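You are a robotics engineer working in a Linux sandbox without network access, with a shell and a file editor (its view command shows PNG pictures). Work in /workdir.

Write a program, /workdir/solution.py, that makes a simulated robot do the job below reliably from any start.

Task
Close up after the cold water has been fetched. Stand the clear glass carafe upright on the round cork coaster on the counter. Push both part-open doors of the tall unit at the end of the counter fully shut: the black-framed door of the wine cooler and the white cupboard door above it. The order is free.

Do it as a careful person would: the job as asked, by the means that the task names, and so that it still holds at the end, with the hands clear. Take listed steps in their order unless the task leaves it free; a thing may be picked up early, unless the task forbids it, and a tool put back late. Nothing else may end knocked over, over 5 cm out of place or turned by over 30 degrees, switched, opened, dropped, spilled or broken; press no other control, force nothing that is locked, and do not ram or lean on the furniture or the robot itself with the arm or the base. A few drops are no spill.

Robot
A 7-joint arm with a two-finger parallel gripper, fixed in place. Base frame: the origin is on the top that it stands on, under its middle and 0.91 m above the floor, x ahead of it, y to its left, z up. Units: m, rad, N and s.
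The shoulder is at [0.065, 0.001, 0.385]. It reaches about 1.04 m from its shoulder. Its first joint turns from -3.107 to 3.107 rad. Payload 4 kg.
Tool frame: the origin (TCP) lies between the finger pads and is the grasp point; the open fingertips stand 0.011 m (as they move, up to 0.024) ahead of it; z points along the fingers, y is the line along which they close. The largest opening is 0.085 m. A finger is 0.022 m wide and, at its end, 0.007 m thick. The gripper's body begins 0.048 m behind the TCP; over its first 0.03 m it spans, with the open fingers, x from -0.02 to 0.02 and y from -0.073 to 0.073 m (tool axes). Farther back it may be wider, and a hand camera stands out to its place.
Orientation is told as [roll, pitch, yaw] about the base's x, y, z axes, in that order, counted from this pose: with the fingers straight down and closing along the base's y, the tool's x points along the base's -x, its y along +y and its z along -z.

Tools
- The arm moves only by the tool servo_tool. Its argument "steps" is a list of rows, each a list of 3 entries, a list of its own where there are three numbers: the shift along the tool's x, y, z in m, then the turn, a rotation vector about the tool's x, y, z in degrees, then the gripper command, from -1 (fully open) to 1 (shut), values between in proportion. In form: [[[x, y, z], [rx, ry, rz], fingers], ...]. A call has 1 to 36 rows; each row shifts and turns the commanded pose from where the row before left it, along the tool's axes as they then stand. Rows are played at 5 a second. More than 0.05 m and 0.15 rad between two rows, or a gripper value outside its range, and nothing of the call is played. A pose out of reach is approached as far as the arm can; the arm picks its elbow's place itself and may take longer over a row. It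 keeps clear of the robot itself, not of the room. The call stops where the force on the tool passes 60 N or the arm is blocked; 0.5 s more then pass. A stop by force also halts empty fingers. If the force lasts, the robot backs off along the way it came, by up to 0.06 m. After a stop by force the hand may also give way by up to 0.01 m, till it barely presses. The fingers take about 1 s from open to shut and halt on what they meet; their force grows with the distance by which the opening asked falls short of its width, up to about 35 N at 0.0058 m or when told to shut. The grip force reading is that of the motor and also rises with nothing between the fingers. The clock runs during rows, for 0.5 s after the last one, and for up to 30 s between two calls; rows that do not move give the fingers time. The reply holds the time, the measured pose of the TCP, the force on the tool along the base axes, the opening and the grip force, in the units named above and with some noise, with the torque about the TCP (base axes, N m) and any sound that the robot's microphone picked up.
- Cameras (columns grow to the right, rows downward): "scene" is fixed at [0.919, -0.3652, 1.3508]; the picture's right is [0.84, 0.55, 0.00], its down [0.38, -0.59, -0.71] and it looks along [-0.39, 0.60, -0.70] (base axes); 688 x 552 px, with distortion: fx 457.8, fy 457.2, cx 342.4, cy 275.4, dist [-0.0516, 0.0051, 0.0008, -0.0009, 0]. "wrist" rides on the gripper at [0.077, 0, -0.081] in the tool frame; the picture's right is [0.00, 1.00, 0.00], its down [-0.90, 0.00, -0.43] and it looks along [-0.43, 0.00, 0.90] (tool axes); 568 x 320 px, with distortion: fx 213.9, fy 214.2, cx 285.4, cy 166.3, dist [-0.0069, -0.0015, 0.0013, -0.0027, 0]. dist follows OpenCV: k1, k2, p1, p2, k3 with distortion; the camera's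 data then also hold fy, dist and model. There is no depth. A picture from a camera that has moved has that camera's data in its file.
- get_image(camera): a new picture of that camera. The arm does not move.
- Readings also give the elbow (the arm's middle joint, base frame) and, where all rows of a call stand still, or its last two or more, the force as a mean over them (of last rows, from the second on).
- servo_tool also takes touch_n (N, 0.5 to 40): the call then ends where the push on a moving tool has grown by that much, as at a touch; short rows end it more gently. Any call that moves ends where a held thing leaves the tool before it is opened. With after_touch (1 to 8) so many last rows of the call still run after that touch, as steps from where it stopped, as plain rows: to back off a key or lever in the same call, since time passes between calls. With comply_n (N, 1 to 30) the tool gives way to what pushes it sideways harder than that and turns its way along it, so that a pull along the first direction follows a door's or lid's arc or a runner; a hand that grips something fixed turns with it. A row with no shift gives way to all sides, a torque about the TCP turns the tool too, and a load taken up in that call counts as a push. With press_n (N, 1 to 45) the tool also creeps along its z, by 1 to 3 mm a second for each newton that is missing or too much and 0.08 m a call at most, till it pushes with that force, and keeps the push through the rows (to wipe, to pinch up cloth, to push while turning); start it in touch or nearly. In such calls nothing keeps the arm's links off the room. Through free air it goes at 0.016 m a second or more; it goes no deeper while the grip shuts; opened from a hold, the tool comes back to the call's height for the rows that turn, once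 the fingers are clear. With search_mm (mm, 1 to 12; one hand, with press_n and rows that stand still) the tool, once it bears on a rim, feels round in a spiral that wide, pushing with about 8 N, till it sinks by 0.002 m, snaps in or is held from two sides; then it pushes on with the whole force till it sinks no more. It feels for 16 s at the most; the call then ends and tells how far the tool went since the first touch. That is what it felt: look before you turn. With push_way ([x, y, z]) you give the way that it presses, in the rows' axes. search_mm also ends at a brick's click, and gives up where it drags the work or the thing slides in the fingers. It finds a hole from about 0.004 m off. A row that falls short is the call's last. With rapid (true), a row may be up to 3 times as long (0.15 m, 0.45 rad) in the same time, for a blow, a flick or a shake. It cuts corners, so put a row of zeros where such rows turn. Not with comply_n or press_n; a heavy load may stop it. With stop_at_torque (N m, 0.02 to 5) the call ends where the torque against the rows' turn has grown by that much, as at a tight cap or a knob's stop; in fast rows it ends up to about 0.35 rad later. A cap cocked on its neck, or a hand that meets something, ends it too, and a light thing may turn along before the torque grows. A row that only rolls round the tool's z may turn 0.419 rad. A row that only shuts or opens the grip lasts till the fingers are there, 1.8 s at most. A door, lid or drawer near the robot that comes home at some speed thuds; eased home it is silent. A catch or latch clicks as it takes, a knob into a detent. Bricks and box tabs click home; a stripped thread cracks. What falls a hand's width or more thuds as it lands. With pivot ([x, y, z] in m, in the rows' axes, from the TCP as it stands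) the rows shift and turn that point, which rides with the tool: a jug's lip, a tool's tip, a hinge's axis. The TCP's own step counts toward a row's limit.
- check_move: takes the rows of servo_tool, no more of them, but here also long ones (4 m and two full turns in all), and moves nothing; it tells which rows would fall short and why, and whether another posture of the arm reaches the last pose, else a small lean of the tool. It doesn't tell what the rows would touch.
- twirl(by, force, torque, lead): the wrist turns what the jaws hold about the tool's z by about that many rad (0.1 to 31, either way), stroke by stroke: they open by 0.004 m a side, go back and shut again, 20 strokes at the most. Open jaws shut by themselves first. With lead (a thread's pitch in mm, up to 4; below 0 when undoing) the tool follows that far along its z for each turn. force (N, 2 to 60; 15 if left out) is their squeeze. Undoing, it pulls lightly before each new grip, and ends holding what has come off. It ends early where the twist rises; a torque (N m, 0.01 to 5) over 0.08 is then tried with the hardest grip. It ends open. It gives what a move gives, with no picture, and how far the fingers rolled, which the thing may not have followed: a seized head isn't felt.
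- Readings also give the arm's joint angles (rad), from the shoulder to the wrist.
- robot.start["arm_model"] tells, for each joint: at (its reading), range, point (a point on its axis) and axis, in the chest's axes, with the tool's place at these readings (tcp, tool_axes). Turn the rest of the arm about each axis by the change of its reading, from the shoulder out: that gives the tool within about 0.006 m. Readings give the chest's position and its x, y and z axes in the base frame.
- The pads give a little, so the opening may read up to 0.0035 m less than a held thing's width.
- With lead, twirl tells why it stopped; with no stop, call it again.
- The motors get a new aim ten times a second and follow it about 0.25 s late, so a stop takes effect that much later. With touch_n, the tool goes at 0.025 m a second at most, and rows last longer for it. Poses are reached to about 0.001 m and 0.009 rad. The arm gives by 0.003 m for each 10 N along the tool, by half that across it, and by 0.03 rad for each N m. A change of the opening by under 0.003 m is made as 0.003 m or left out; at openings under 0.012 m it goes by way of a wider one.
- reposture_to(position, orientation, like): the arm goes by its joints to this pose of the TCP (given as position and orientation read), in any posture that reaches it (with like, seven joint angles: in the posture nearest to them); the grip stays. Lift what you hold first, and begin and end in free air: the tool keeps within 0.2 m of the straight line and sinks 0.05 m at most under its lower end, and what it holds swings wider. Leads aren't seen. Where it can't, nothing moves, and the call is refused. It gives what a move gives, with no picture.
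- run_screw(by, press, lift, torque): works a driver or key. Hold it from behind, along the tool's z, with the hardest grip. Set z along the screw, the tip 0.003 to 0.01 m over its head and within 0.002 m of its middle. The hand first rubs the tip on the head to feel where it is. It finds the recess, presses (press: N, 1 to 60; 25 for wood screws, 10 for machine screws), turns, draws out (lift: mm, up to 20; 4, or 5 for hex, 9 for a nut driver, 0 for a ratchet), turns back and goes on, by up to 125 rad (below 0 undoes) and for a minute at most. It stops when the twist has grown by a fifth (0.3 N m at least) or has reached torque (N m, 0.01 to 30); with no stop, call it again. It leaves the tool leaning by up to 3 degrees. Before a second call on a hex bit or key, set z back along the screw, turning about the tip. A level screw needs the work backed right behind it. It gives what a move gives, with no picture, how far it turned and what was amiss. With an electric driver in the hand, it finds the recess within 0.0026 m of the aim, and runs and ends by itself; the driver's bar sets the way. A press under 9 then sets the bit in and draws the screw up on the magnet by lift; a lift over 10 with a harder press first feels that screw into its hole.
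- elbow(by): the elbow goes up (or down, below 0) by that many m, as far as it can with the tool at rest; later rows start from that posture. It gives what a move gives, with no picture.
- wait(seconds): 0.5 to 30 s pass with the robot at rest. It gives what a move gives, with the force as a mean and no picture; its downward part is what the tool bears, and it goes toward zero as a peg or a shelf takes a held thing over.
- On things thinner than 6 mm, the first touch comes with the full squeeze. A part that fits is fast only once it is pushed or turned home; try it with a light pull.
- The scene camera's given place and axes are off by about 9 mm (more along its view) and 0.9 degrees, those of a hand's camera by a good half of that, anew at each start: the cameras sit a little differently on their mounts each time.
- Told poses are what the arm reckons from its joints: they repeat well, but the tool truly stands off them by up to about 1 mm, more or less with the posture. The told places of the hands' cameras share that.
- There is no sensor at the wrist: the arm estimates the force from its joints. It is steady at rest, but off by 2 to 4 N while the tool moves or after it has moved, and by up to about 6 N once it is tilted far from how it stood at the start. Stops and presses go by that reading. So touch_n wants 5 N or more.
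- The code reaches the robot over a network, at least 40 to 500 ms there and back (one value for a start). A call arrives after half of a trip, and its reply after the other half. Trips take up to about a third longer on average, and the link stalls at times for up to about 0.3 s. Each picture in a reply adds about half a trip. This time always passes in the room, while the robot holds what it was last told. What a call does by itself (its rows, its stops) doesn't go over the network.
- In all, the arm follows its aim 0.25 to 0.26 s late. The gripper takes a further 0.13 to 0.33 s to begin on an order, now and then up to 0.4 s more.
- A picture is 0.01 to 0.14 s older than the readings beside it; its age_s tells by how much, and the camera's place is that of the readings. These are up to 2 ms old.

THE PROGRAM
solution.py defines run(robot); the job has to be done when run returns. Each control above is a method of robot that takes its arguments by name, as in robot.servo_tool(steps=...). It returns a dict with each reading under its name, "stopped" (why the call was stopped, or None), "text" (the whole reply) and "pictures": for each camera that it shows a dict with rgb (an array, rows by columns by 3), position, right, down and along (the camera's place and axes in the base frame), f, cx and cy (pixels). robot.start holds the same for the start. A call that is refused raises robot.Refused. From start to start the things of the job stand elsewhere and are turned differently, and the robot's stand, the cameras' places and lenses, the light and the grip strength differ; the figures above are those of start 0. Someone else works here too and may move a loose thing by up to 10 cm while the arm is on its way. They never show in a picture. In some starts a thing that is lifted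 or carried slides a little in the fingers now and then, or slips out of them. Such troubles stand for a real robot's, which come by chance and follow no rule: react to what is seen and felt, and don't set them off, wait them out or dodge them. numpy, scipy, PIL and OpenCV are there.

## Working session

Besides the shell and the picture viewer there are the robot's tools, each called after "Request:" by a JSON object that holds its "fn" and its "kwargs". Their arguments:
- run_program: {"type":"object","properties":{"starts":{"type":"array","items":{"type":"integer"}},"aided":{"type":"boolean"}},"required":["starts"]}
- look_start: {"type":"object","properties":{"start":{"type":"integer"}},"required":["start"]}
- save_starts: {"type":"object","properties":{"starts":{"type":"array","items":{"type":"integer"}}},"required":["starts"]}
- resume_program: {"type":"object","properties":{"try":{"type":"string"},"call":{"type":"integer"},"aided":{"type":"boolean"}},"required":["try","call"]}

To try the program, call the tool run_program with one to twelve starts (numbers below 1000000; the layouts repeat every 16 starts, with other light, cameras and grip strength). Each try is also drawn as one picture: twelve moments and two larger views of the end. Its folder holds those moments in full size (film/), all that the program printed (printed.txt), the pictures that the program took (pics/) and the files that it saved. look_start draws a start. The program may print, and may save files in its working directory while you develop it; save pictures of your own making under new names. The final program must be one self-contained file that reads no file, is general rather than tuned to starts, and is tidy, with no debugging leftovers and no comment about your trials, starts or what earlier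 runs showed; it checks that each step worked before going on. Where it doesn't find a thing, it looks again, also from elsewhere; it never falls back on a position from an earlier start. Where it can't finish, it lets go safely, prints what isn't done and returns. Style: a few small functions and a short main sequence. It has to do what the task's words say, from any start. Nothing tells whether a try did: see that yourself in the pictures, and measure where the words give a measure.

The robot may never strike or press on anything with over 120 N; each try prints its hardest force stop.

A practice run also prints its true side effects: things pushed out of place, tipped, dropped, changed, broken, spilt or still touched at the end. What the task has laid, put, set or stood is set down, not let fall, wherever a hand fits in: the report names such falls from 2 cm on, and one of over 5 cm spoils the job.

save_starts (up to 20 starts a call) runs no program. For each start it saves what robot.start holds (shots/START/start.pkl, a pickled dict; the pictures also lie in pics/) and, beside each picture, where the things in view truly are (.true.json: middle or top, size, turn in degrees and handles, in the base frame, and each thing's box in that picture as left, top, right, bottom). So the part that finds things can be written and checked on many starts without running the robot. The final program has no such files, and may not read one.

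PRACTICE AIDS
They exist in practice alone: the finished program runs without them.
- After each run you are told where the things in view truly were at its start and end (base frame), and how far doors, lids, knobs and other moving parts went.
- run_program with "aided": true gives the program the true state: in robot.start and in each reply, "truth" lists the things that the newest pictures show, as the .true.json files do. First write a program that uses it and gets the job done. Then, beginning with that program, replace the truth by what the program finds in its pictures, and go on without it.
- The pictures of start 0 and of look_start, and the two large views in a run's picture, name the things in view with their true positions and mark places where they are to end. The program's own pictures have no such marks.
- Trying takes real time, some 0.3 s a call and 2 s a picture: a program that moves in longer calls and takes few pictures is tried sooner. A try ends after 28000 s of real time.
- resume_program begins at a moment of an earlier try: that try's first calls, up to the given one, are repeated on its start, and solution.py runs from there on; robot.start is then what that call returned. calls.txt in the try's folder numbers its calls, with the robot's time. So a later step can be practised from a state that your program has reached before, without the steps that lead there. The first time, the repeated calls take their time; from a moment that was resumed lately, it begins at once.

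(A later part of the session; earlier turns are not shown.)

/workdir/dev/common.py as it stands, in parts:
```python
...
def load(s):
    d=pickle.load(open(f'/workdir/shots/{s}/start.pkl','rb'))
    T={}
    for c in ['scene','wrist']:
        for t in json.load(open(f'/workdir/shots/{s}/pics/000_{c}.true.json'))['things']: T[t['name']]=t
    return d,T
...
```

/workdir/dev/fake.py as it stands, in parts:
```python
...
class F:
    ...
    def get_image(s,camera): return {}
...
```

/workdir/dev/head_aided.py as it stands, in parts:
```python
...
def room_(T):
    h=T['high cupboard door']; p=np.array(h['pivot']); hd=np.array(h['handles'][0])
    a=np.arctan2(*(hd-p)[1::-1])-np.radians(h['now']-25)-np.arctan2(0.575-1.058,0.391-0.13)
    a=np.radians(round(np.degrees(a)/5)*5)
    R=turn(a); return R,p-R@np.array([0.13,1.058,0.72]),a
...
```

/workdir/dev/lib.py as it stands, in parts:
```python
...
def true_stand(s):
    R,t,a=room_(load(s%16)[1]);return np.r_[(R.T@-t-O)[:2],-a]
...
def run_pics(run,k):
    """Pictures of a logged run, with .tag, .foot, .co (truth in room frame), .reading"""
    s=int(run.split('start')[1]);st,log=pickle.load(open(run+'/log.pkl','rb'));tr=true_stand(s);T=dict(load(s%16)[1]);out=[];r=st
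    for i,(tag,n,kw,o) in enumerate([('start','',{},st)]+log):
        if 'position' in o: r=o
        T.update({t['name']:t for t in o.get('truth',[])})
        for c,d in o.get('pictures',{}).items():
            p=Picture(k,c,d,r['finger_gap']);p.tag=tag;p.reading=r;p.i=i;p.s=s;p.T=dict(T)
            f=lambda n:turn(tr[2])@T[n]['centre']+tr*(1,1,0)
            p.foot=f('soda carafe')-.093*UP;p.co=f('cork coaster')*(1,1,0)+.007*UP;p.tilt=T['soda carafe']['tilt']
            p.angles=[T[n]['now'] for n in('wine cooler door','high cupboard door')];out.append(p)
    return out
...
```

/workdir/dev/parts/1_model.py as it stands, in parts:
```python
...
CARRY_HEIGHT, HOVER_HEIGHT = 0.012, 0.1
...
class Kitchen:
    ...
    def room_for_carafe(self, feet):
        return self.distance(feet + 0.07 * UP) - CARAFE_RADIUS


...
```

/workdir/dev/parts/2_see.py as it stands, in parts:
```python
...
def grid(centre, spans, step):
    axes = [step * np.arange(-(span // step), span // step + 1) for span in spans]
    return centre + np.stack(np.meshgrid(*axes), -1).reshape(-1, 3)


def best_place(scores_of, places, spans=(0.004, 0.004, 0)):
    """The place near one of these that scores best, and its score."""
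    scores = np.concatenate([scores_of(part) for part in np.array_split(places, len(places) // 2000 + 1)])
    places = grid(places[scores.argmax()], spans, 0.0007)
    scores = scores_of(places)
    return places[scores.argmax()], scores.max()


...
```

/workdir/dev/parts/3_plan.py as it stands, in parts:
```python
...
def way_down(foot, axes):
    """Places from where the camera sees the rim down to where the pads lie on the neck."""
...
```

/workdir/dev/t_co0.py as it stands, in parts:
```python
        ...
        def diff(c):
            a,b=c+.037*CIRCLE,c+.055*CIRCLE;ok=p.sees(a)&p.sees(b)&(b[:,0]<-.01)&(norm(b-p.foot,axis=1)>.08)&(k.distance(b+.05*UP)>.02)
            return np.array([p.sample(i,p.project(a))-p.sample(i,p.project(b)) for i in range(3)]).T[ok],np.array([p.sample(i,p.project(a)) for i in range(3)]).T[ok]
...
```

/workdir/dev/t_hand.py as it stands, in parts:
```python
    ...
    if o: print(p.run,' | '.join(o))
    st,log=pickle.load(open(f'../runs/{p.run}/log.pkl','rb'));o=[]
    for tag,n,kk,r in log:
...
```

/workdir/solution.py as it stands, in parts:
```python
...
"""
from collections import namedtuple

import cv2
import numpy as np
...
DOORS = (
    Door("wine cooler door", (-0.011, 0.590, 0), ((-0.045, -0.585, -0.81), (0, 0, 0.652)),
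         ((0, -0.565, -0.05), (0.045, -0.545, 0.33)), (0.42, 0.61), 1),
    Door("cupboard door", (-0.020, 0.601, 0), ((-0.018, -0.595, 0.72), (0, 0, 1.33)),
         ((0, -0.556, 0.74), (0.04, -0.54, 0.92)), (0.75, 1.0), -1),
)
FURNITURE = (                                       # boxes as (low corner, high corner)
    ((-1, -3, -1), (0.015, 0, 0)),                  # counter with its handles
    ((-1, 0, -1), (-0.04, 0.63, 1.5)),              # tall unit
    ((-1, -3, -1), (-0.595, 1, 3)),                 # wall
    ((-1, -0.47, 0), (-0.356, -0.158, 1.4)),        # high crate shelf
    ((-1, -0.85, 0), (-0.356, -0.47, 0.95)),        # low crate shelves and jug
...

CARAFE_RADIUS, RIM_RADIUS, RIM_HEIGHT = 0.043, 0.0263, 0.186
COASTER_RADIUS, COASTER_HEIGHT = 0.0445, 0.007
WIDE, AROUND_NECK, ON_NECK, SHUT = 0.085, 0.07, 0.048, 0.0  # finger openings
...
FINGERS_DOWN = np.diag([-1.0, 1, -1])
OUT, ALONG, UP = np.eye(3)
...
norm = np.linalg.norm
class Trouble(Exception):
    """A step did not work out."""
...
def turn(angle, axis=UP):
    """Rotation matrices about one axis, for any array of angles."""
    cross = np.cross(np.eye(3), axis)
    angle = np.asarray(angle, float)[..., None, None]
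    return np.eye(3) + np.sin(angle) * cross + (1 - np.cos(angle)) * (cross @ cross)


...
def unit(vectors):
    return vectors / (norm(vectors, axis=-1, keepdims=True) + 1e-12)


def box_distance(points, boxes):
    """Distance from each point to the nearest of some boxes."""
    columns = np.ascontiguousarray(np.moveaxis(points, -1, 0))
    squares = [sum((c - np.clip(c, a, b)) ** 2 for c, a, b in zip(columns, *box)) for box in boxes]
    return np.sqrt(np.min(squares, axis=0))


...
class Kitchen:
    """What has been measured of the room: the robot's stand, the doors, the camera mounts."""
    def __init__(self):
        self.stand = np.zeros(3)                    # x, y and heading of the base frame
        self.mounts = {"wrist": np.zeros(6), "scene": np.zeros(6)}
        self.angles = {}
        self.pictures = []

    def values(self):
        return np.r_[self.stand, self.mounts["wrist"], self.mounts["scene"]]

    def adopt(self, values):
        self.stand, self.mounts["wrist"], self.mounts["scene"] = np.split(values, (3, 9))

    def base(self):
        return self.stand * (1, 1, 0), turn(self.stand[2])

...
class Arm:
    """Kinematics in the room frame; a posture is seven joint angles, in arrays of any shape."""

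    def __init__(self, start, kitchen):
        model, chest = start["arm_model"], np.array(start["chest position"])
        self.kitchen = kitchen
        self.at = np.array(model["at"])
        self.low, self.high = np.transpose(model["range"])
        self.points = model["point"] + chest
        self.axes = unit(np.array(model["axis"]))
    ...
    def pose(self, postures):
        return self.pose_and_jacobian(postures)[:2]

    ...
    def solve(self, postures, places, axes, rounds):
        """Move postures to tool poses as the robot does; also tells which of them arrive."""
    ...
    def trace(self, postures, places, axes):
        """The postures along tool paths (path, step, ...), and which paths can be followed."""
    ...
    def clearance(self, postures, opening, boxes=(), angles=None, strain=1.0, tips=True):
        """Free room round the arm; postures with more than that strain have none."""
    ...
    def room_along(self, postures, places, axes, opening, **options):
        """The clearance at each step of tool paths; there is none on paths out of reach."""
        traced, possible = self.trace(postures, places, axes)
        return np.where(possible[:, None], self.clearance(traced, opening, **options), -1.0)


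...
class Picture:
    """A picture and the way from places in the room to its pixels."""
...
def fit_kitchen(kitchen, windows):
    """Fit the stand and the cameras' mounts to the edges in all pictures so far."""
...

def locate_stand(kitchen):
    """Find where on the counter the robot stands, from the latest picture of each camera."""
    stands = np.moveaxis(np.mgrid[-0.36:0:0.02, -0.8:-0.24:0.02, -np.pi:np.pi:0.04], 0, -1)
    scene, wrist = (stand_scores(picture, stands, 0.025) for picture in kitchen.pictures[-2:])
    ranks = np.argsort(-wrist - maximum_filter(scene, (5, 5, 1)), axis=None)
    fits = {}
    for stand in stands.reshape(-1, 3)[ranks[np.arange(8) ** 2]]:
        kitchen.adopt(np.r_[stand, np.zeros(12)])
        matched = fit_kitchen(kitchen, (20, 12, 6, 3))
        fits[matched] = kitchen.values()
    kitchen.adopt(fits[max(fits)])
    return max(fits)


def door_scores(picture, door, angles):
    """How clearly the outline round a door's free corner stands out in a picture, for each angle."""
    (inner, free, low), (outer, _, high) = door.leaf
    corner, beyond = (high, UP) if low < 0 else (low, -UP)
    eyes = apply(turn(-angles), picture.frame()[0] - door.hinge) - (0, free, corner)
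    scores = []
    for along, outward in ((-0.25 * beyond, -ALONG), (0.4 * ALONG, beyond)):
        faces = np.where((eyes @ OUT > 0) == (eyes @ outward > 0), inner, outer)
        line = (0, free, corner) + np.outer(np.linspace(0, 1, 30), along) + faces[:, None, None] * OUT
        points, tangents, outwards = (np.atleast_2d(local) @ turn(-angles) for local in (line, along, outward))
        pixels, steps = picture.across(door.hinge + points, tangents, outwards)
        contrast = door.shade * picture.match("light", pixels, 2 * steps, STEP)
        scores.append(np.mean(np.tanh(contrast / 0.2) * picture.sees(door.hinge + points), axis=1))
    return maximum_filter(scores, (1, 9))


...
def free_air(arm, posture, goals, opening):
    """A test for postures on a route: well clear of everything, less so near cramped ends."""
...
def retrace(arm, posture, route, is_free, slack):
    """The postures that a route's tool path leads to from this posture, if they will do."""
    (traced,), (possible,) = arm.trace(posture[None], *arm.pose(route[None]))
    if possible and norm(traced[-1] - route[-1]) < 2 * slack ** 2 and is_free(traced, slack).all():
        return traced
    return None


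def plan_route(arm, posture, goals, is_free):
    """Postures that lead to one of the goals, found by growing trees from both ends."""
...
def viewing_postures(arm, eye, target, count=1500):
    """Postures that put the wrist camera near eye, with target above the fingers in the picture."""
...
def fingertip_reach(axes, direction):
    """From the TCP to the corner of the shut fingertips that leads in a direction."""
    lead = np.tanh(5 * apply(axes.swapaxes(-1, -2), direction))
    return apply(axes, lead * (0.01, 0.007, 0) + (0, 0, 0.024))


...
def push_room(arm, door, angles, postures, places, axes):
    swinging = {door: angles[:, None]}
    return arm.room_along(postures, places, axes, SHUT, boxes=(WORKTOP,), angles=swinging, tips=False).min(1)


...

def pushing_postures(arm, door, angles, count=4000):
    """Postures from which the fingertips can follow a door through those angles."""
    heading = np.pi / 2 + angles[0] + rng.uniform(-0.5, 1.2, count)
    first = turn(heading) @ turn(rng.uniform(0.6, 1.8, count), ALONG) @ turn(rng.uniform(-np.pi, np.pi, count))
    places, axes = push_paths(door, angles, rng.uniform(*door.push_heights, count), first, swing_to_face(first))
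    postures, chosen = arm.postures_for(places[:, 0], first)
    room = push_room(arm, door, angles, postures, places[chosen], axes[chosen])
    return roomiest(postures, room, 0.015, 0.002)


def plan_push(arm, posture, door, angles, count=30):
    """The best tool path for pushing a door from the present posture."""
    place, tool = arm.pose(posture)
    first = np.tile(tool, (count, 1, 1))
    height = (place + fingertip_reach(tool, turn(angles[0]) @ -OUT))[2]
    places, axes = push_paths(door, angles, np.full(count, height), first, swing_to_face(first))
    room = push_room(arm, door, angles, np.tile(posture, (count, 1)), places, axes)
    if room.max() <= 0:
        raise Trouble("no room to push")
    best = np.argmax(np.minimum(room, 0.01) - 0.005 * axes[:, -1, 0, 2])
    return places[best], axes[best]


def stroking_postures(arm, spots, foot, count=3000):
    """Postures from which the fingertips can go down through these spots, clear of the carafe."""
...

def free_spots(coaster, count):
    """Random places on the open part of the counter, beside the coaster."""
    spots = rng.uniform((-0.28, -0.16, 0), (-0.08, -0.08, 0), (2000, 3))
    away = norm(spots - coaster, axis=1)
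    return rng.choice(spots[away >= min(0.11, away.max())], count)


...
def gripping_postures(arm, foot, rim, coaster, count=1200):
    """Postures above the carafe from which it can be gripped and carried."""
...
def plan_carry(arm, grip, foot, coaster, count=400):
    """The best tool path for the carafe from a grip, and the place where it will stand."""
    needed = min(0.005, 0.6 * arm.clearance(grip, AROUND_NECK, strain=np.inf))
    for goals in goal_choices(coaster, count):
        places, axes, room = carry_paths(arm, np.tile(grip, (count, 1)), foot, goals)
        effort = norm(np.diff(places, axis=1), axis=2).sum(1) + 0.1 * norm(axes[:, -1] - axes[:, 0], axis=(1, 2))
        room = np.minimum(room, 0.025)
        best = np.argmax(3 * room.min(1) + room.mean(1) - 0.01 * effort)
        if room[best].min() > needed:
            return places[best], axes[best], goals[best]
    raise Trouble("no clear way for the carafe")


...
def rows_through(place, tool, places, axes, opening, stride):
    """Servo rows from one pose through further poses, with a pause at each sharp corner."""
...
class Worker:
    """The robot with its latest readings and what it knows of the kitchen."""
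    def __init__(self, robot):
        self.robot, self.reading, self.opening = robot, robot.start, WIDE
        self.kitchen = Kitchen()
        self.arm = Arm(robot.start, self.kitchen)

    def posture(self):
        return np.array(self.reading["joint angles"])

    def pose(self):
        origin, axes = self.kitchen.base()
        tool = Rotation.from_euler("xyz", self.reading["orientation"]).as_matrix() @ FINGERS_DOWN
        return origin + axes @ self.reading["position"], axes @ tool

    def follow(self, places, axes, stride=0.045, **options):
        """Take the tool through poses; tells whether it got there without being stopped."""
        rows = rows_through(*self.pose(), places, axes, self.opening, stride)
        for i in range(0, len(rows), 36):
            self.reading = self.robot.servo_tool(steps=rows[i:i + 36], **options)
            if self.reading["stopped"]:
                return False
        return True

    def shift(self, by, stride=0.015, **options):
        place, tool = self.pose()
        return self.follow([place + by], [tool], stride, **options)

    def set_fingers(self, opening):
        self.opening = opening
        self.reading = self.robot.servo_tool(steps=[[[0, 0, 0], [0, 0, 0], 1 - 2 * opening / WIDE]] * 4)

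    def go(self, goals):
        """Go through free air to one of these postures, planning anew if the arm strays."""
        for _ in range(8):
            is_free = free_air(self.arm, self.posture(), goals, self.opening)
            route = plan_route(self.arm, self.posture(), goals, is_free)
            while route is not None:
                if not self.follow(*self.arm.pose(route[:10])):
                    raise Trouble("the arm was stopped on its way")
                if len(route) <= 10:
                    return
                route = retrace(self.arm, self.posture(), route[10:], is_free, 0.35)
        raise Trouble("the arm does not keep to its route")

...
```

```bash
cd /workdir/dev; cat > ed.py <<'E'
def sub(f,a,b):
    s=open(f).read();assert s.count(a)==1,(f,a,s.count(a));open(f,'w').write(s.replace(a,b))
def between(f,a,b,new):
    s=open(f).read();i=s.index(a);j=s.index(b,i) if b else len(s);open(f,'w').write(s[:i]+new+s[j:])
def add(f,t): open(f,'a').write(t)
M,S,P,V,T=('/workdir/dev/parts/%s.py'%n for n in('1_model','2_see','3_plan','4_move','5_steps'))
E
python - <<'E'
from ed import *
sub(M,'''        self.pictures = []
''','''        self.coaster = None                         # where it was last seen
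        self.pictures = []
''')
sub(S,'    return maximum_filter(scores, (1, 9))\n','''    return maximum_filter(scores, (1, 9)).sum(0)


def find_door(picture, door):
    """Note how far a door is open, if the picture shows that clearly."""
    angles = np.arange(0, 1.4, 0.002)
    scores = door_scores(picture, door, angles)
    if scores.max() > 1.1:
        picture.kitchen.angles.setdefault(door, np.median(angles[scores > scores.max() - 0.05]))
''')
between(S,'def best_place',None,'''def best_place(scores_of, places, least, rise=0.0):
    """The place near one of these that scores best, or None if it scores too little."""
    scores = np.concatenate([scores_of(part) for part in np.array_split(places, len(places) // 2000 + 1)])
    places = grid(places[scores.argmax()], (0.004, 0.004, rise), 0.0007)
    scores = scores_of(places)
    return places[scores.argmax()] if scores.max() > least else None


def counter_places(kitchen):
    """Places on the counter between the robot and the tall unit where a thing has room."""
    places = grid((-0.29, -0.24, 0), (0.275, 0.21, 0), 0.003)
    clear = box_distance(places + 0.07 * UP, FURNITURE) > 0.038
    return places[clear & (norm(places - kitchen.base()[0], axis=1) > 0.14)]


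def find_carafe(picture):
    """The place of the carafe's foot, anywhere on the counter."""
    kitchen = picture.kitchen
    places = counter_places(kitchen)
    places = places[kitchen.room_for_carafe(places) > -0.01]
    if kitchen.coaster is not None:
        places[norm(places - kitchen.coaster, axis=1) < COASTER_RADIUS] += COASTER_HEIGHT * UP
    return best_place(partial(carafe_scores, picture), places, 0.57)


def pinpoint_carafe(picture, foot):
    """The place of the carafe's foot, from a picture taken close above it."""
    places = grid(foot * (1, 1, 0) + 0.003 * UP, (0.04, 0.04, 0.006), 0.002)
    foot = best_place(partial(carafe_scores, picture), places, 0.55, rise=0.002)
    if foot is None:
        raise Trouble("the carafe is not where it was seen")
    return foot


def find_coaster(picture, foot):
    """The middle of the coaster's top, anywhere on the counter."""
    places = counter_places(picture.kitchen) + COASTER_HEIGHT * UP
    return best_place(partial(coaster_scores, picture, foot=foot), places, 0.38)
''')
sub(M,'from collections import namedtuple\n','from collections import namedtuple\nfrom functools import partial\n')
sub(P,'def free_spots','''def standing_place(kitchen):
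    """The place nearest to the coaster's middle where the carafe has room to stand."""
    places = grid(kitchen.coaster, (0.12, 0.12, 0), 0.001)
    places = places[kitchen.room_for_carafe(places) > 0.002]
    return places[norm(places - kitchen.coaster, axis=1).argmin()]


def free_spots''')
sub(V,'''                return False
        return True
''','''                return False
        place, tool = self.pose()
        return norm(place - places[-1]) < 0.008 and norm(tool - axes[-1]) < 0.08
''')
between(V,'''                if not self.follow(*self.arm''',None,'''                arrived = self.follow(*self.arm.pose(route[:10]))
                if self.reading["stopped"]:
                    raise Trouble("the arm was stopped on its way")
                if not arrived:
                    break
                if len(route) <= 10:
                    return
                route = retrace(self.arm, self.posture(), route[10:], is_free, 0.35)
        raise Trouble("the arm does not keep to its route")

    def look(self, camera="wrist"):
        data = self.robot.get_image(camera=camera)["pictures"][camera]
        return Picture(self.kitchen, camera, data, self.reading["finger_gap"])

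    def look_from(self, postures):
        """Take a picture from one of these postures, and refine the fit of the room with it."""
        self.go(postures)
        self.kitchen.pictures.append(self.look())
        fit_kitchen(self.kitchen, (12, 6, 3))
        return self.kitchen.pictures[-1]

    def views(self, box, eyes):
        """Pictures of a box from one place after another, each taken when it is asked for."""
        return (self.look_from(viewing_postures(self.arm, eye, box)) for eye in eyes)
''')
sub(V,'''        rows = rows_through(*self.pose(), places, axes''','''        axes = np.broadcast_to(axes, (len(places), 3, 3))
        rows = rows_through(*self.pose(), places, axes''')
sub(V,'[place + by], [tool]','[place + by], tool')
open(T,'w').write('''

# ---------------------------------------------------------------- the steps

COUNTER_VIEWS = (((-0.42, -0.28, 0), (0, -0.04, 0.12)),     # what to look at, and from where
                 ((0.07, -0.12, 0.48), (-0.1, -0.11, 0.43), (-0.22, -0.12, 0.47)))
DOOR_VIEWS = (((0.1, 0.05, 0.5), (0.35, 0.3, 0.8)),
              ((0.15, -0.2, 0.55), (0.1, -0.22, 0.95), (0.12, -0.3, 0.8)))
CENTRED = 0.014                                             # how near to its place the carafe must stand


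def get_bearings(worker):
    """Measure where the robot stands, first without moving and then from above the counter."""
    worker.kitchen.pictures = [worker.look("scene"), worker.look()]
    if locate_stand(worker.kitchen) < 90:
        place, tool = worker.pose()
        worker.follow([place], tool @ turn(0.3), 0.02, touch_n=8)
        raise Trouble("the edges of the furniture are not seen")
    next(worker.views(*COUNTER_VIEWS))


def measure_doors(worker):
    """Measure both doors; only the white one stands out well enough for the scene camera."""
    kitchen = worker.kitchen
    find_door(kitchen.pictures[0], DOORS[1])
    for picture in worker.views(*DOOR_VIEWS):
        for door in DOORS:
            find_door(picture, door)
        if len(kitchen.angles) == len(DOORS):
            return
    raise Trouble("it is not seen how far the doors are open")


def press_home(worker, door):
    """Press a door, harder if need be; tells whether it stops the fingertips where it is shut."""
    for force in (12, 25, 40):
        worker.shift(-0.035 * OUT, 0.002, touch_n=force)
        place, tool = worker.pose()
        gap = (place + fingertip_reach(tool, -OUT) - door.hinge) @ OUT
        if gap < 0.005:
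            break
    return abs(gap) < 0.008


def shut_door(worker, door):
    """Push a door round its arc with the fingertips, press it home and draw back."""
    kitchen, arm = worker.kitchen, worker.arm
    if len(kitchen.angles) < len(DOORS):
        measure_doors(worker)
    angles = np.linspace(kitchen.angles[door] + 0.1, 0.03, 20)
    worker.set_fingers(SHUT)
    worker.go(pushing_postures(arm, door, angles))
    places, axes = plan_push(arm, worker.posture(), door, angles)
    shut = worker.follow(places, axes, 0.012) and press_home(worker, door)
    here = norm(places - worker.pose()[0], axis=1).argmin()
    worker.follow(places[here::-1][:5], axes[here::-1][:5], 0.02)
    if not shut:
        raise Trouble("the door does not go home")
    kitchen.angles[door] = 0.0


def survey(worker):
    """Find the carafe's foot and the coaster; a coaster that the carafe has covered stays unseen."""
    kitchen, foot = worker.kitchen, None
    for picture in worker.views(*COUNTER_VIEWS):
        seen = find_carafe(picture)
        foot = foot if seen is None else seen
        coaster = None if foot is None else find_coaster(picture, foot)
        if coaster is not None:
            kitchen.coaster = coaster
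            return foot
    if foot is None:
        raise Trouble("the carafe is not seen")
    if kitchen.coaster is None or norm(foot - kitchen.coaster) > CARAFE_RADIUS + COASTER_RADIUS:
        raise Trouble("the coaster is not seen")
    return foot


def draw_coaster(worker, foot, goal):
    """Slide the coaster a little way out from under the robot's stand with the fingertips."""
    coaster = worker.kitchen.coaster
    by = unit(goal - coaster) * min(norm(goal - coaster), 0.046 - worker.drawn)
    if norm(by) < 0.003:
        raise Trouble("the carafe has no room on the coaster")
    edge = coaster + 0.028 * unit(by)
    spots = edge + np.array([by + 0.23 * UP, by + 0.13 * UP, by + 0.03 * UP, 0.012 * UP, 0 * UP, by])
    worker.set_fingers(SHUT)
    worker.go(stroking_postures(worker.arm, spots, foot))
    tool = worker.pose()[1]
    places = spots - fingertip_reach(tool, -UP)
    if worker.follow(places[:4], tool, 0.015):
        worker.shift(-0.02 * UP, 0.002, touch_n=6)
        worker.shift(by, 0.003, press_n=8, push_way=(-UP @ tool).tolist())
        worker.drawn += norm(by)
    worker.follow(places[2::-1], tool, 0.015)


def hover(worker, foot, goal):
    """Bring the open hand above the carafe, with a clear way down; returns the carafe's foot."""
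    arm = worker.arm
    worker.set_fingers(AROUND_NECK)
    for _ in range(3):
        expected, foot = foot, pinpoint_carafe(worker.look_from(gripping_postures(arm, foot, goal)), foot)
        tool = worker.pose()[1]
        room = arm.room_along(worker.posture()[None], way_down(foot, tool)[None], tool, AROUND_NECK)
        if norm(foot - expected) < 0.02 and room.min() > 0.002:
            return foot
    raise Trouble("no clear way down to the carafe")


def grip(worker, foot):
    """Go down round the neck, with a last look from just above it, and close the fingers."""
    tool = worker.pose()[1]
    if not worker.follow(way_down(foot, tool)[:3], tool, 0.01, touch_n=10):
        raise Trouble("the hand was stopped above the carafe")
    expected, foot = foot, pinpoint_carafe(worker.look(), foot)
    if norm(foot - expected) > 0.012:
        raise Trouble("the carafe is not where it was seen")
    if not worker.follow(way_down(foot, tool)[2:], tool, 0.01, touch_n=10):
        raise Trouble("the hand was stopped at the carafe")
    worker.set_fingers(ON_NECK)
    if not worker.has_neck():
        raise Trouble("the fingers missed the carafe's neck")
    return foot


def carry(worker, foot, goal):
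    """Carry the carafe just above the counter, in short legs, feeling for its weight after each."""
    places, axes = plan_carry(worker.arm, worker.posture(), foot, goal)
    from_coaster = norm(places - worker.pose()[0] + foot - worker.kitchen.coaster, axis=1)
    places += np.outer(np.interp(from_coaster, (0.105, 0.13), (COASTER_HEIGHT, 0)), UP)
    legs = np.r_[-1, np.cumsum(norm(np.diff(places, axis=0), axis=1)) // 0.025]
    unloaded = worker.reading["contact_force"][2]
    for leg in np.unique(legs):
        if not worker.follow(places[legs == leg], axes[legs == leg], 0.008):
            raise Trouble("the carrying was cut short")
        if not worker.has_neck() or worker.reading["contact_force"][2] > unloaded - 2:
            raise Trouble("the carafe slipped")


def let_go(worker):
    """Lower whatever is held until it stands, open the fingers and lift the hand clear."""
    if worker.has_neck():
        worker.shift(-0.028 * UP, 0.002, touch_n=8)
    worker.set_fingers(AROUND_NECK)
    worker.shift((RIM_HEIGHT + HOVER_HEIGHT - 0.01 - worker.pose()[0][2]) * UP)


def stand_carafe(worker):
    """Move the carafe until it is seen standing on the coaster."""
    kitchen = worker.kitchen
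    for _ in range(6):
        foot = survey(worker)
        goal = standing_place(kitchen)
        if norm(goal - kitchen.coaster) > CENTRED:
            draw_coaster(worker, foot, goal)
        elif norm(foot - goal) > CENTRED:
            foot = hover(worker, foot, goal)
            try:
                carry(worker, grip(worker, foot), goal)
            finally:
                let_go(worker)
        else:
            return
    raise Trouble("the carafe does not come to stand on the coaster")


def attempt(worker, what, step, tries=4):
    """Do a step, anew if it runs into trouble; tells whether it is done."""
    for _ in range(tries):
        try:
            step(worker)
            return True
        except (Trouble, worker.robot.Refused) as trouble:
            reason = trouble
    print(f"Not done: {what} ({reason}).")
    return False


def run(robot):
    worker = Worker(robot)
    if attempt(worker, "the doors and the carafe", get_bearings):
        for door in DOORS:
            attempt(worker, f"shutting the {door.name}", partial(shut_door, door=door))
        attempt(worker, "standing the carafe on the coaster", stand_carafe, tries=8)
''')
sub(V,'''    def follow(''','''    def has_neck(self):
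        return abs(self.reading["finger_gap"] - NECK_WIDTH) < 0.004

    def follow(''')
sub(M,'CARAFE_RADIUS, RIM_RADIUS, RIM_HEIGHT = 0.043, 0.0263, 0.186','CARAFE_RADIUS, NECK_WIDTH, RIM_RADIUS, RIM_HEIGHT = 0.043, 0.056, 0.0263, 0.186')
sub(P,'return places[best], axes[best], goals[best]','return places[best], axes[best]')
sub(P,'"""The best tool path for the carafe from a grip, and the place where it will stand."""','"""The best tool path for the carafe from a grip."""')
E
cat > tail_spy.py <<'E'


import pickle, time
np.set_printoptions(precision=3, suppress=True)
class Spy:
    def __init__(s,r): s.r=r;s.start=r.start;s.Refused=r.Refused;s.log=[];s.tags=[''];s.notes=[];s.clock=0
    def __getattr__(s,n):
        def f(**k):
            o=getattr(s.r,n)(**k);s.log.append((s.tags[-1],n,k,o));s.clock=o.get('clock',s.clock);return o
        return f
real_run=run
def run(robot):
    spy=Spy(robot);G=globals();W=[]
    def note(*a): spy.notes.append((len(spy.log),spy.clock,W[0].kitchen.values() if W else None)+a)
    def wrap(name,tag=True):
        f=G[name]
        def g(*a,**k):
            if tag: spy.tags.append(name);W[:]=[a[0]]
            try:
                o=f(*a,**k);note(name,dict(a[0].kitchen.angles).get(a[1]) if name=='find_door' else o);return o
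            except Exception as e:
                if not hasattr(e,'told'): e.told=1;note('TROUBLE',name+': '+str(e));print('!',name,e)
                raise
            finally:
                if tag: spy.tags.pop()
        G[name]=g
    for n in 'get_bearings measure_doors press_home shut_door survey draw_coaster hover grip carry let_go stand_carafe'.split(): wrap(n)
    for n in 'locate_stand find_door find_carafe find_coaster pinpoint_carafe standing_place'.split(): wrap(n,False)
    bp=best_place
    def best(scores_of,places,least,**k):
        p=bp(scores_of,places,-9,**k);s=scores_of(p[None])[0];note('score',(p,s));return p if s>least else None
    G['best_place']=best
    pr=plan_route
    def route(*a):
        t=time.process_time();r=pr(*a);note('route',(len(r),time.process_time()-t));return r
    G['plan_route']=route
    if 'hook' in G: G['hook'](G,spy)
    try: real_run(spy)
    finally: print('clock',spy.clock,'cpu %.0f'%time.process_time());pickle.dump((spy.start,spy.log),open('log.pkl','wb'));pickle.dump(spy.notes,open('notes.pkl','wb'))
E
cat > notes.py <<'E'
from lib import *
import os
for r in sorted(sum([glob.glob('../runs/'+a+('*' if 'start' not in a else '')) for a in sys.argv[1:]],[])):
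    if not os.path.exists(r+'/notes.pkl'): continue
    s=int(r.split('start')[1]);st,log=pickle.load(open(r+'/log.pkl','rb'));N=pickle.load(open(r+'/notes.pkl','rb'));tr=true_stand(s);T=dict(load(s%16)[1]);j=0;o=[];rd=st
    mm=lambda v:str(np.int32(np.round(1000*np.asarray(v)))).replace('  ',' ').replace('[ ','[')
    for i,clock,v,name,val in N:
        for _,_,_,x in log[j:i]:
            T.update({t['name']:t for t in x.get('truth',[])})
            if 'position' in x: rd=x
        j=i;k=Kitchen();k.adopt(v);org,A=k.base();f=lambda n,h:org+A@T[n]['centre']+h*UP
        if name=='score': p,sc=val
        elif name=='route': o.append('r%d'%val[0]+('(%.0fs)'%val[1] if val[1]>4 else ''))
        elif name in('find_carafe','pinpoint_carafe'): o.append('%s%s%.2f%s'%('C' if name[0]=='f' else 'P',mm(p-f('soda carafe',-.093)),sc,'?' if val is None else ''))
        elif name=='find_coaster': o.append('o%s%.2f%s'%(mm((p-f('cork coaster',.003))[:2]) if val is not None else '',sc,'?' if val is None else ''))
        elif name=='find_door': o.append('d-' if val is None else 'd%.1f'%np.degrees(val))
        elif name=='locate_stand': o.append('n%d'%val)
        elif name=='get_bearings': o.append('st'+mm(wrap(k.stand-tr)))
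        elif name=='press_home':
            X=A@Rotation.from_euler('xyz',rd['orientation']).as_matrix()@FINGERS_DOWN;q=org+A@rd['position']+fingertip_reach(X,-OUT);o.append('home%s%s'%(mm((q-DOORS[int(q[2]>.7)].hinge)[0]),'' if val else '?'))
        elif name=='TROUBLE': o.append('<<%s>>'%val)
        elif name in('let_go','draw_coaster'): o.append(name)
    k=Kitchen();k.stand=tr;k.angles={DOORS[0]:0,DOORS[1]:0};arm=Arm(st,k)
    c=[(arm.clearance(np.array(x['joint angles']),x['finger_gap'],strain=99,tips=t not in('press_home','draw_coaster','shut_door')),t) for t,_,_,x in log if 'position' in x]
    print(r[8:],'L%d'%(s%16),*o,'| end',mm(f('soda carafe',-.093)-f('cork coaster',.003)),'minroom %.3f %s'%min(c),'t%.0f'%clock)
E
cat parts/*.py tail_spy.py > ../solution.py
cat > t_plan.py <<'E'
from lib import *
def setup(s):
    d,T=load(s);R,t,a=room_(T);k=Kitchen();k.stand=np.r_[(R.T@-t-O)[:2],-a];k.angles={DOORS[0]:np.radians(35),DOORS[1]:np.radians(25)}
    f=lambda n:(R.T@(T[n]['centre']-t)-O)*(1,1,0)
    return d,k,Arm(d,k),f('soda carafe'),f('cork coaster')+.007*UP
if __name__=='__main__':
  for s in map(int,sys.argv[1:]):
    d,k,arm,foot,co=setup(s);q=np.array(d['joint angles']);out=[]
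    def go(name,f,w):
        global q
        t=time.time();G=f();t1=time.time();r=plan_route(arm,q,G,free_air(arm,q,G,w));q=r[-1];out.append('%s g%d n%d c%.0f %.0f+%.0fs'%(name,len(G),len(r),1000*arm.clearance(r,w,strain=9).min(),t1-t,time.time()-t1))
    def view(V,i): go('v%d'%i,lambda:viewing_postures(arm,V[1][i],V[0]),WIDE)
    try:
        an=k.angles;k.angles={}
        view(COUNTER_VIEWS,0);view(DOOR_VIEWS,0);k.angles=an
        for door in DOORS:
            A=np.linspace(k.angles[door]+.12,0.03,20)
            go(door.name[:4],lambda:pushing_postures(arm,door,A),SHUT)
            P,X=plan_push(arm,q,door,A);out.append('room %.3f z %.2f'%(push_room(arm,door,A,q[None],P[None],X[None])[0],P[0,2]));q=arm.trace(q[None],P[None],X[None])[0][0,-5];k.angles[door]=0
        k.coaster=co;co=standing_place(k)
        for it in range(3):
            view(COUNTER_VIEWS,0)
            go('hover',lambda:gripping_postures(arm,foot,co),AROUND_NECK)
            p,X=arm.pose(q);g=arm.solve(q,way_down(foot,X)[-1],X,5)[0]
            P,Xs=plan_carry(arm,g,foot,co);tr=arm.trace(g[None],P[None],Xs[None])[0];foot=(P[-1]-way_down(foot,X)[-1]+foot)*(1,1,0)
            out.append('pitch %.0f grip %.3f carry %.3f'%(np.degrees(np.arcsin(X[2,0])),arm.clearance(g,AROUND_NECK),arm.clearance(tr,AROUND_NECK).min()))
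            q=arm.solve(tr[0,-1],P[-1]+.09*UP,Xs[-1],6)[0]
            if norm(foot-co)<.01: break
        for i in range(3): view(COUNTER_VIEWS,i)
    except Trouble as e: out.append('TROUBLE '+str(e))
    print(s,' | '.join(out),flush=True)
E
export OMP_NUM_THREADS=1; (python t_plan.py 0 1 2 3 4 5 6 7 >o1 2>&1 & python t_plan.py 8 9 10 11 12 13 14 15 >o2 2>&1; wait); cat o1 o2
```

```text
0 v0 g336 n39 c78 1+1s | v0 g306 n54 c57 0+1s | wine g26 n188 c21 1+2s | room 0.015 z 0.60 | cupb g21 n109 c31 1+3s | room 0.011 z 0.76 | v0 g397 n27 c38 0+1s | hover g76 n88 c32 3+2s | pitch 50 grip 0.071 carry 0.026 | v0 g356 n30 c20 0+1s | v1 g280 n18 c78 0+0s | v2 g147 n17 c71 0+0s
1 v0 g314 n52 c34 0+1s | v0 g172 n71 c77 0+1s | wine g5 n82 c15 1+0s | room 0.013 z 0.49 | cupb g10 n73 c31 1+0s | room 0.013 z 0.76 | v0 g310 n71 c52 0+1s | hover g134 n34 c39 3+1s | pitch 45 grip 0.036 carry 0.036 | v0 g330 n30 c78 0+0s | v1 g259 n16 c74 0+1s | v2 g133 n78 c33 0+5s
2 v0 g334 n37 c78 0+0s | v0 g339 n55 c36 0+1s | wine g32 n95 c24 1+1s | room 0.019 z 0.51 | cupb g19 n61 c28 1+2s | room 0.011 z 0.81 | v0 g363 n44 c43 0+1s | hover g45 n165 c3 3+6s | pitch -9 grip 0.006 carry 0.006 | v0 g394 n31 c25 0+1s | v1 g221 n75 c58 0+2s | v2 g117 n14 c64 0+0s
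3 v0 g312 n51 c42 0+1s | v0 g311 n41 c44 0+0s | wine g22 n119 c33 1+2s | room 0.016 z 0.56 | cupb g12 n41 c32 1+1s | room 0.012 z 0.81 | v0 g395 n88 c53 0+1s | hover g78 n58 c5 4+1s | pitch -7 grip 0.008 carry 0.008 | v0 g367 n42 c39 0+0s | hover g49 n114 c39 2+2s | pitch 77 grip 0.067 carry 0.037 | v0 g421 n28 c32 0+0s | v1 g224 n64 c34 0+1s | v2 g131 n130 c32 1+1s
4 v0 g302 n67 c35 0+2s | v0 g158 n70 c77 0+0s | wine g4 n100 c13 1+1s | room 0.010 z 0.54 | cupb g11 n99 c23 1+2s | room 0.015 z 0.78 | v0 g299 n87 c22 1+1s | hover g32 n113 c17 2+2s | pitch -21 grip 0.022 carry 0.022 | v0 g333 n25 c70 0+1s | v1 g226 n14 c65 0+0s | v2 g120 n75 c33 0+21s
5 v0 g151 n107 c26 0+1s | v0 g299 n110 c33 0+2s | wine g12 n71 c12 1+1s | room 0.015 z 0.57 | cupb g12 n100 c13 1+2s | room 0.010 z 0.97 | v0 g215 n132 c24 0+3s | hover g40 n246 c13 2+2s | pitch -21 grip 0.017 carry 0.017 | v0 g217 n81 c47 0+1s | v1 g101 n12 c68 0+0s | v2 g2 n171 c22 0+2s
6 v0 g277 n82 c32 0+1s | v0 g176 n73 c78 0+1s | wine g4 n140 c20 1+3s | room 0.013 z 0.44 | cupb g9 n152 c31 1+2s | room 0.017 z 0.84 | v0 g343 n35 c19 0+1s | hover g124 n161 c11 3+2s | pitch 65 grip 0.011 carry 0.011 | v0 g326 n39 c50 0+1s | v1 g258 n13 c51 0+0s | v2 g105 n172 c32 0+5s
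7 v0 g312 n38 c78 0+0s | v0 g304 n67 c78 0+1s | wine g30 n38 c48 1+0s | room 0.019 z 0.52 | cupb g21 n35 c27 1+1s | room 0.015 z 0.99 | v0 g392 n71 c15 0+1s | hover g29 n163 c5 2+5s | pitch -4 grip 0.007 carry 0.008 | v0 g410 n49 c11 0+1s | v1 g257 n21 c44 0+1s | v2 g116 n11 c54 0+0s
8 v0 g334 n68 c41 1+1s | v0 g315 n67 c70 0+1s | wine g20 n80 c42 1+0s | room 0.016 z 0.49 | cupb g24 n116 c31 1+1s | room 0.010 z 0.78 | v0 g401 n85 c57 0+1s | hover g1 n162 c27 4+1s | pitch -16 grip 0.026 carry 0.011 | v0 g392 n39 c8 0+1s | hover g128 n36 c47 3+0s | pitch -20 grip 0.065 carry 0.038 | v0 g395 n27 c34 0+0s | v1 g253 n11 c73 0+0s | v2 g139 n14 c67 0+0s
9 v0 g320 n63 c42 0+1s | v0 g331 n68 c74 0+1s | wine g31 n84 c32 1+2s | room 0.018 z 0.60 | cupb g15 n63 c31 1+0s | room 0.011 z 0.81 | v0 g404 n64 c60 0+1s | hover g118 n26 c78 3+0s | pitch -24 grip 0.079 carry 0.078 | v0 g407 n21 c78 0+1s | v1 g228 n13 c77 0+0s | v2 g140 n15 c65 0+0s
10 v0 g281 n65 c33 0+1s | v0 g169 n70 c78 0+1s | wine g5 n97 c25 1+0s | room 0.013 z 0.54 | cupb g10 n91 c30 1+2s | room 0.011 z 0.84 | v0 g323 n84 c16 0+1s | hover g129 n88 c36 3+3s | pitch 64 grip 0.053 carry 0.053 | v0 g363 n35 c77 0+0s | v1 g273 n13 c67 0+0s | v2 g101 n277 c32 0+7s
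11 v0 g186 n122 c18 0+2s | v0 g302 n48 c39 0+1s | wine g19 n63 c32 1+1s | room 0.016 z 0.46 | cupb g16 n44 c26 1+5s | room 0.017 z 0.82 | v0 g232 n29 c52 0+0s | hover g116 n44 c29 3+0s | pitch -6 grip 0.029 carry 0.029 | v0 g232 n39 c78 0+1s | v1 g101 n10 c67 0+0s | v2 g5 n13 c19 0+0s
12 v0 g186 n139 c28 0+2s | v0 g255 n184 c32 0+3s | wine g33 n51 c23 1+0s | room 0.017 z 0.58 | cupb g23 n91 c27 1+2s | room 0.011 z 0.80 | v0 g266 n21 c44 0+0s | hover g14 n72 c15 4+1s | pitch -16 grip 0.019 carry 0.019 | v0 g250 n32 c22 0+1s | hover g100 n38 c26 3+1s | pitch -10 grip 0.030 carry 0.029 | v0 g254 n27 c71 0+1s | v1 g28 n22 c40 0+1s | TROUBLE no room for the arm
13 v0 g334 n43 c78 0+1s | v0 g318 n53 c63 0+0s | wine g20 n139 c33 1+6s | room 0.016 z 0.44 | cupb g33 n71 c27 1+9s | room 0.010 z 0.85 | v0 g355 n70 c24 0+1s | hover g32 n126 c15 2+1s | pitch 65 grip 0.018 carry 0.018 | v0 g376 n73 c42 0+1s | v1 g244 n167 c35 0+2s | v2 g149 n20 c47 0+0s
14 v0 g283 n31 c32 0+1s | v0 g186 n38 c35 0+1s | wine g4 n98 c10 1+1s | room 0.014 z 0.57 | cupb g11 n83 c27 1+0s | room 0.012 z 0.95 | v0 g312 n61 c13 0+1s | hover g129 n111 c27 2+2s | pitch -25 grip 0.025 carry 0.025 | v0 g318 n18 c77 0+0s | v1 g259 n23 c71 0+0s | v2 g105 n216 c35 0+14s
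15 v0 g321 n60 c41 0+0s | v0 g272 n69 c54 0+0s | wine g28 n76 c35 1+0s | room 0.015 z 0.60 | cupb g21 n83 c24 1+2s | room 0.011 z 0.90 | v0 g350 n53 c33 0+2s | hover g122 n38 c48 3+0s | pitch 72 grip 0.041 carry 0.041 | v0 g364 n22 c80 0+0s | v1 g226 n19 c63 0+0s | v2 g123 n10 c72 0+0s
```

```bash
cd /workdir/dev; python - <<'E'
from ed import *
between(V,'''        return (self.look_from(viewing''',None,'''        for eye in eyes:
            try:
                yield self.look_from(viewing_postures(self.arm, eye, box))
            except Trouble:
                continue
''')
sub(V,'from one place after another, each taken when it is asked for','from one place after another, leaving out those that cannot be reached')
sub(T,'(-0.1, -0.11, 0.43), (-0.22, -0.12, 0.47)','(0.1, -0.24, 0.42), (-0.1, -0.11, 0.45)')
sub(T,'''    next(worker.views(*COUNTER_VIEWS))
''','''    if not any(worker.views(*COUNTER_VIEWS)):
        raise Trouble("no clear way to look at the counter")
''')
sub(P,'angles, count=4000','angles, count=10000')
E
cat parts/*.py tail_spy.py > ../solution.py
```

```text
(no output)
```

Request:
{"fn": "run_program", "kwargs": {"starts": [0,1,7,12], "aided": true}}

```text
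start 0: the program ran to its end; ended at 237 s after 76 calls; force stops 0; side effects: none; picture: runs/016_start0/film.png
truly, at the start (base frame, m): soda carafe middle [0.187, 0.231, 0.093], turned -80.0 degrees; cork coaster middle [0.267, 0.264, 0.004], turned -9.0 degrees; high cupboard door middle [0.731, 0.382, 1.025], turned to 25.0 degrees (shut 0.0, open 100.0); wine cooler door middle [0.775, 0.358, -0.079], turned to 35.0 degrees (shut 0.0, open 105.0)
truly, at the end (base frame, m): soda carafe middle [0.269, 0.265, 0.1], turned -83.0 degrees; cork coaster middle [0.269, 0.265, 0.004], turned -9.0 degrees; high cupboard door middle [0.625, 0.454, 1.025], turned to -0.0 degrees (shut 0.0, open 100.0); wine cooler door middle [0.623, 0.446, -0.079], turned to -0.0 degrees (shut 0.0, open 105.0); wine glass middle [-0.014, 0.361, 0.392], turned 45.0 degrees; wine glass middle [-0.074, 0.301, 0.392], turned 45.0 degrees; wine glass middle [-0.134, 0.24, 0.392], turned 45.0 degrees; wine glass middle [-0.081, 0.428, 0.392], turned 45.0 degrees; wine glass middle [-0.141, 0.368, 0.392], turned 45.0 degrees; caddy lid middle [-0.034, 0.391, 0.109], turned 45.0 degrees; caddy lid middle [-0.097, 0.299, 0.109], turned 45.0 degrees
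truly, parts that move: high cupboard door turns from 0 (shut) to 100 (open) degrees: 25 at the start, -0 to 25 on the way, -0 at the end; wine cooler door turns from 0 (shut) to 105 (open) degrees: 35 at the start, -0 to 35 on the way, -0 at the end
clock 236.9 cpu 50

start 1: the program ran to its end; ended at 278 s after 100 calls; force stops 0; side effects: none; picture: runs/016_start1/film.png
truly, at the start (base frame, m): soda carafe middle [0.333, -0.11, 0.093], turned 17.0 degrees; cork coaster middle [0.163, -0.191, 0.004], turned -18.0 degrees; high cupboard door middle [0.382, -0.731, 1.025], turned to 25.0 degrees (shut 0.0, open 100.0); wine cooler door middle [0.358, -0.775, -0.079], turned to 35.0 degrees (shut 0.0, open 105.0); red wine bottle middle [0.446, -0.345, 0.412], turned -41.0 degrees; red wine bottle middle [0.515, -0.28, 0.412], turned -51.0 degrees; wine glass middle [0.361, 0.014, 0.392], turned -45.0 degrees; wine glass middle [0.301, 0.074, 0.392], turned -45.0 degrees; white wine bottle middle [0.516, -0.414, 0.412], turned -35.0 degrees; wine glass middle [0.361, 0.014, 0.682], turned -45.0 degrees; white wine bottle middle [0.58, -0.346, 0.412], turned -39.0 degrees; wine glass middle [0.428, 0.081, 0.392], turned -45.0 degrees; wine glass middle [0.301, 0.074, 0.682], turned -45.0 degrees; wine glass middle [0.24, 0.134, 0.392], turned -45.0 degrees; wine glass middle [0.368, 0.141, 0.392], turned -45.0 degrees; white wine bottle middle [0.65, -0.28, 0.412], turned -43.0 degrees
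truly, at the end (base frame, m): soda carafe middle [0.16, -0.19, 0.1], turned 12.0 degrees; cork coaster middle [0.163, -0.191, 0.004], turned -18.0 degrees; high cupboard door middle [0.454, -0.625, 1.025], turned to -0.0 degrees (shut 0.0, open 100.0); wine cooler door middle [0.446, -0.623, -0.079], turned to -0.0 degrees (shut 0.0, open 105.0); wine glass middle [0.361, 0.014, 0.392], turned -45.0 degrees; wine glass middle [0.301, 0.074, 0.392], turned -45.0 degrees; wine glass middle [0.24, 0.134, 0.392], turned -45.0 degrees; wine glass middle [0.428, 0.081, 0.392], turned -45.0 degrees; wine glass middle [0.368, 0.141, 0.392], turned -45.0 degrees; caddy lid middle [0.374, 0.05, 0.109], turned -45.0 degrees; wine glass middle [0.361, 0.014, 0.682], turned -45.0 degrees; caddy lid middle [0.282, 0.114, 0.109], turned -45.0 degrees
truly, parts that move: high cupboard door turns from 0 (shut) to 100 (open) degrees: 25 at the start, -0 to 25 on the way, -0 at the end; wine cooler door turns from 0 (shut) to 105 (open) degrees: 35 at the start, -0 to 35 on the way, -0 at the end
clock 278.1 cpu 50

start 7: the program ran to its end; ended at 376 s after 124 calls; force stops 0; side effects: none; picture: runs/016_start7/film.png
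truly, at the start (base frame, m): soda carafe middle [0.043, 0.453, 0.093], turned -58.0 degrees; cork coaster middle [0.149, 0.301, 0.004], turned 32.0 degrees; high cupboard door middle [0.695, 0.346, 1.025], turned to 25.0 degrees (shut 0.0, open 100.0); wine cooler door middle [0.74, 0.322, -0.079], turned to 35.0 degrees (shut 0.0, open 105.0)
truly, at the end (base frame, m): soda carafe middle [0.148, 0.297, 0.1], turned -66.0 degrees; cork coaster middle [0.149, 0.301, 0.004], turned 32.0 degrees; high cupboard door middle [0.59, 0.418, 1.025], turned to -0.0 degrees (shut 0.0, open 100.0); wine cooler door middle [0.588, 0.41, -0.079], turned to -0.0 degrees (shut 0.0, open 105.0); wine glass middle [-0.049, 0.325, 0.392], turned 45.0 degrees; wine glass middle [-0.11, 0.265, 0.392], turned 45.0 degrees; wine glass middle [-0.17, 0.205, 0.392], turned 45.0 degrees; wine glass middle [-0.117, 0.392, 0.392], turned 45.0 degrees; wine glass middle [-0.177, 0.332, 0.392], turned 45.0 degrees; caddy lid middle [-0.079, 0.345, 0.109], turned 45.0 degrees; caddy lid middle [-0.143, 0.253, 0.109], turned 45.0 degrees; wine glass middle [-0.237, 0.272, 0.392], turned 45.0 degrees
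truly, parts that move: high cupboard door turns from 0 (shut) to 100 (open) degrees: 25 at the start, -0 to 25 on the way, -0 at the end; wine cooler door turns from 0 (shut) to 105 (open) degrees: 35 at the start, -0 to 35 on the way, -0 at the end; top capsule drawer slides from 0 (shut) to 120 (open) mm: 0 at the start, 0 to 0 on the way, 0 at the end; kettle lid turns from 0 (shut) to 82 (open) degrees: -0 at the start, -0 to -0 on the way, -0 at the end; kettle switch turns from 0 (shut) to 14 (open) degrees: 0 at the start, 0 to 0 on the way, 0 at the end
clock 375.3 cpu 56

start 12: the program crashed; ended at 168 s after 54 calls; force stops 0; side effects: none; picture: runs/016_start12/film.png
truly, at the start (base frame, m): soda carafe middle [-0.14, 0.257, 0.093], turned -13.0 degrees; cork coaster middle [0.102, 0.209, 0.004], turned -141.0 degrees; high cupboard door middle [0.247, 0.737, 1.025], turned to 25.0 degrees (shut 0.0, open 100.0); wine cooler door middle [0.295, 0.751, -0.079], turned to 35.0 degrees (shut 0.0, open 105.0)
truly, at the end (base frame, m): soda carafe middle [-0.14, 0.257, 0.093], turned -13.0 degrees; cork coaster middle [0.102, 0.209, 0.004], turned -141.0 degrees; high cupboard door middle [0.121, 0.713, 1.025], turned to -0.0 degrees (shut 0.0, open 100.0); wine cooler door middle [0.126, 0.706, -0.079], turned to -0.0 degrees (shut 0.0, open 105.0); wine glass middle [-0.265, 0.195, 0.392], turned 90.0 degrees; wine glass middle [-0.265, 0.11, 0.392], turned 90.0 degrees
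truly, parts that move: high cupboard door turns from 0 (shut) to 100 (open) degrees: 25 at the start, -0 to 25 on the way, -0 at the end; wine cooler door turns from 0 (shut) to 105 (open) degrees: 35 at the start, -0 to 35 on the way, -0 at the end; kettle lid turns from 0 (shut) to 82 (open) degrees: -0 at the start, -0 to -0 on the way, -0 at the end
! draw_coaster 'Worker' object has no attribute 'drawn'
clock 167.7 cpu 27
Traceback (most recent call last):
  File "solution.py", line 1084, in run
    try: real_run(spy)
         ~~~~~~~~^^^^^
  File "solution.py", line 1046, in run
    attempt(worker, "standing the carafe on the coaster", stand_carafe, tries=8)
    ~~~~~~~^^^^^^^^^^^^^^^^^^^^^^^^^^^^^^^^^^^^^^^^^^^^^^^^^^^^^^^^^^^^^^^^^^^^^
  File "solution.py", line 1033, in attempt
    step(worker)
    ~~~~^^^^^^^^
  File "solution.py", line 1066, in g
    o=f(*a,**k);note(name,dict(a[0].kitchen.angles).get(a[1]) if name=='find_door' else o);return o
  File "solution.py", line 1017, in stand_carafe
    draw_coaster(worker, foot, goal)
    ~~~~~~~~~~~~^^^^^^^^^^^^^^^^^^^^
  File "solution.py", line 1066, in g
    o=f(*a,**k);note(name,dict(a[0].kitchen.angles).get(a[1]) if name=='find_door' else o);return o
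  File "solution.py", line 943, in draw_coaster
    by = unit(goal - coaster) * min(norm(goal - coaster), 0.046 - worker.drawn)
                                                                  ^^^^^^^^^^^^
AttributeError: 'Worker' object has no attribute 'drawn'
```

```bash
cd /workdir/dev; python - <<'E'
from ed import *
sub(V,'''        self.kitchen = Kitchen()
''','''        self.drawn = 0.0                            # how far it has slid the coaster
        self.kitchen = Kitchen()
''')
E
cat parts/*.py tail_spy.py > ../solution.py; OMP_NUM_THREADS=1 python notes.py 016
```

```text
016_start0 L0 n250 r40 st[1 -2 7] d24.3 r53 d33.2 d24.3 r64 home-3 r70 home-4 r25 C[1 0 0]0.93 o[3 1]0.59 r28 P[2 0 -2]1.00 P[3 0 -2]0.85 let_go r33 C[1 0 0]1.26 o0.25? r46 C[-4 4 0]0.81 o0.17? r48 C[1 0 0]1.37 o0.22? | end [0 0 0] minroom 0.009 press_home t237
016_start1 L1 n177 r66 st[0 0 -3] d24.5 r72 d34.7 d24.5 r91 home3 r142 home2 r113 C[-1 2 0]0.86 o[2 -2]0.71 r31 P[0 0 2]1.11 P[0 0 2]0.85 let_go r22 C[0 0 0]1.31 o0.20? r14 C[0 0 0]1.08 o0.37? r25 C[0 -1 0]0.86 o0.30? | end [1 -3 0] minroom 0.011 press_home t278
016_start12 L12 n205 r128 st[1 0 -1] d24.9 r43 d34.3 d24.9 r33 home2 r91 home2 r70 C[-1 3 0]0.83 o[0 -1]0.60 <<draw_coaster: 'Worker' object has no attribute 'drawn'>> | end [-242  49  -7] minroom 0.012 shut_door t168
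016_start7 L7 n203 r36 st[2 1 1] d24.9 r73 d34.0 d24.9 r30 home2 r84 home2 r73 C[-3 1 0]0.87 o[2 -3]0.54 r293 P[-1 0 -4]0.78 P[-1 0 -2]0.85 let_go r134 C[-3 1 0]0.92 o0.26? r50 C[1 1 0]0.87 o0.23? r57 C[-1 1 0]1.20 o0.24? | end [2 -4 0] minroom 0.004 hover t375
```

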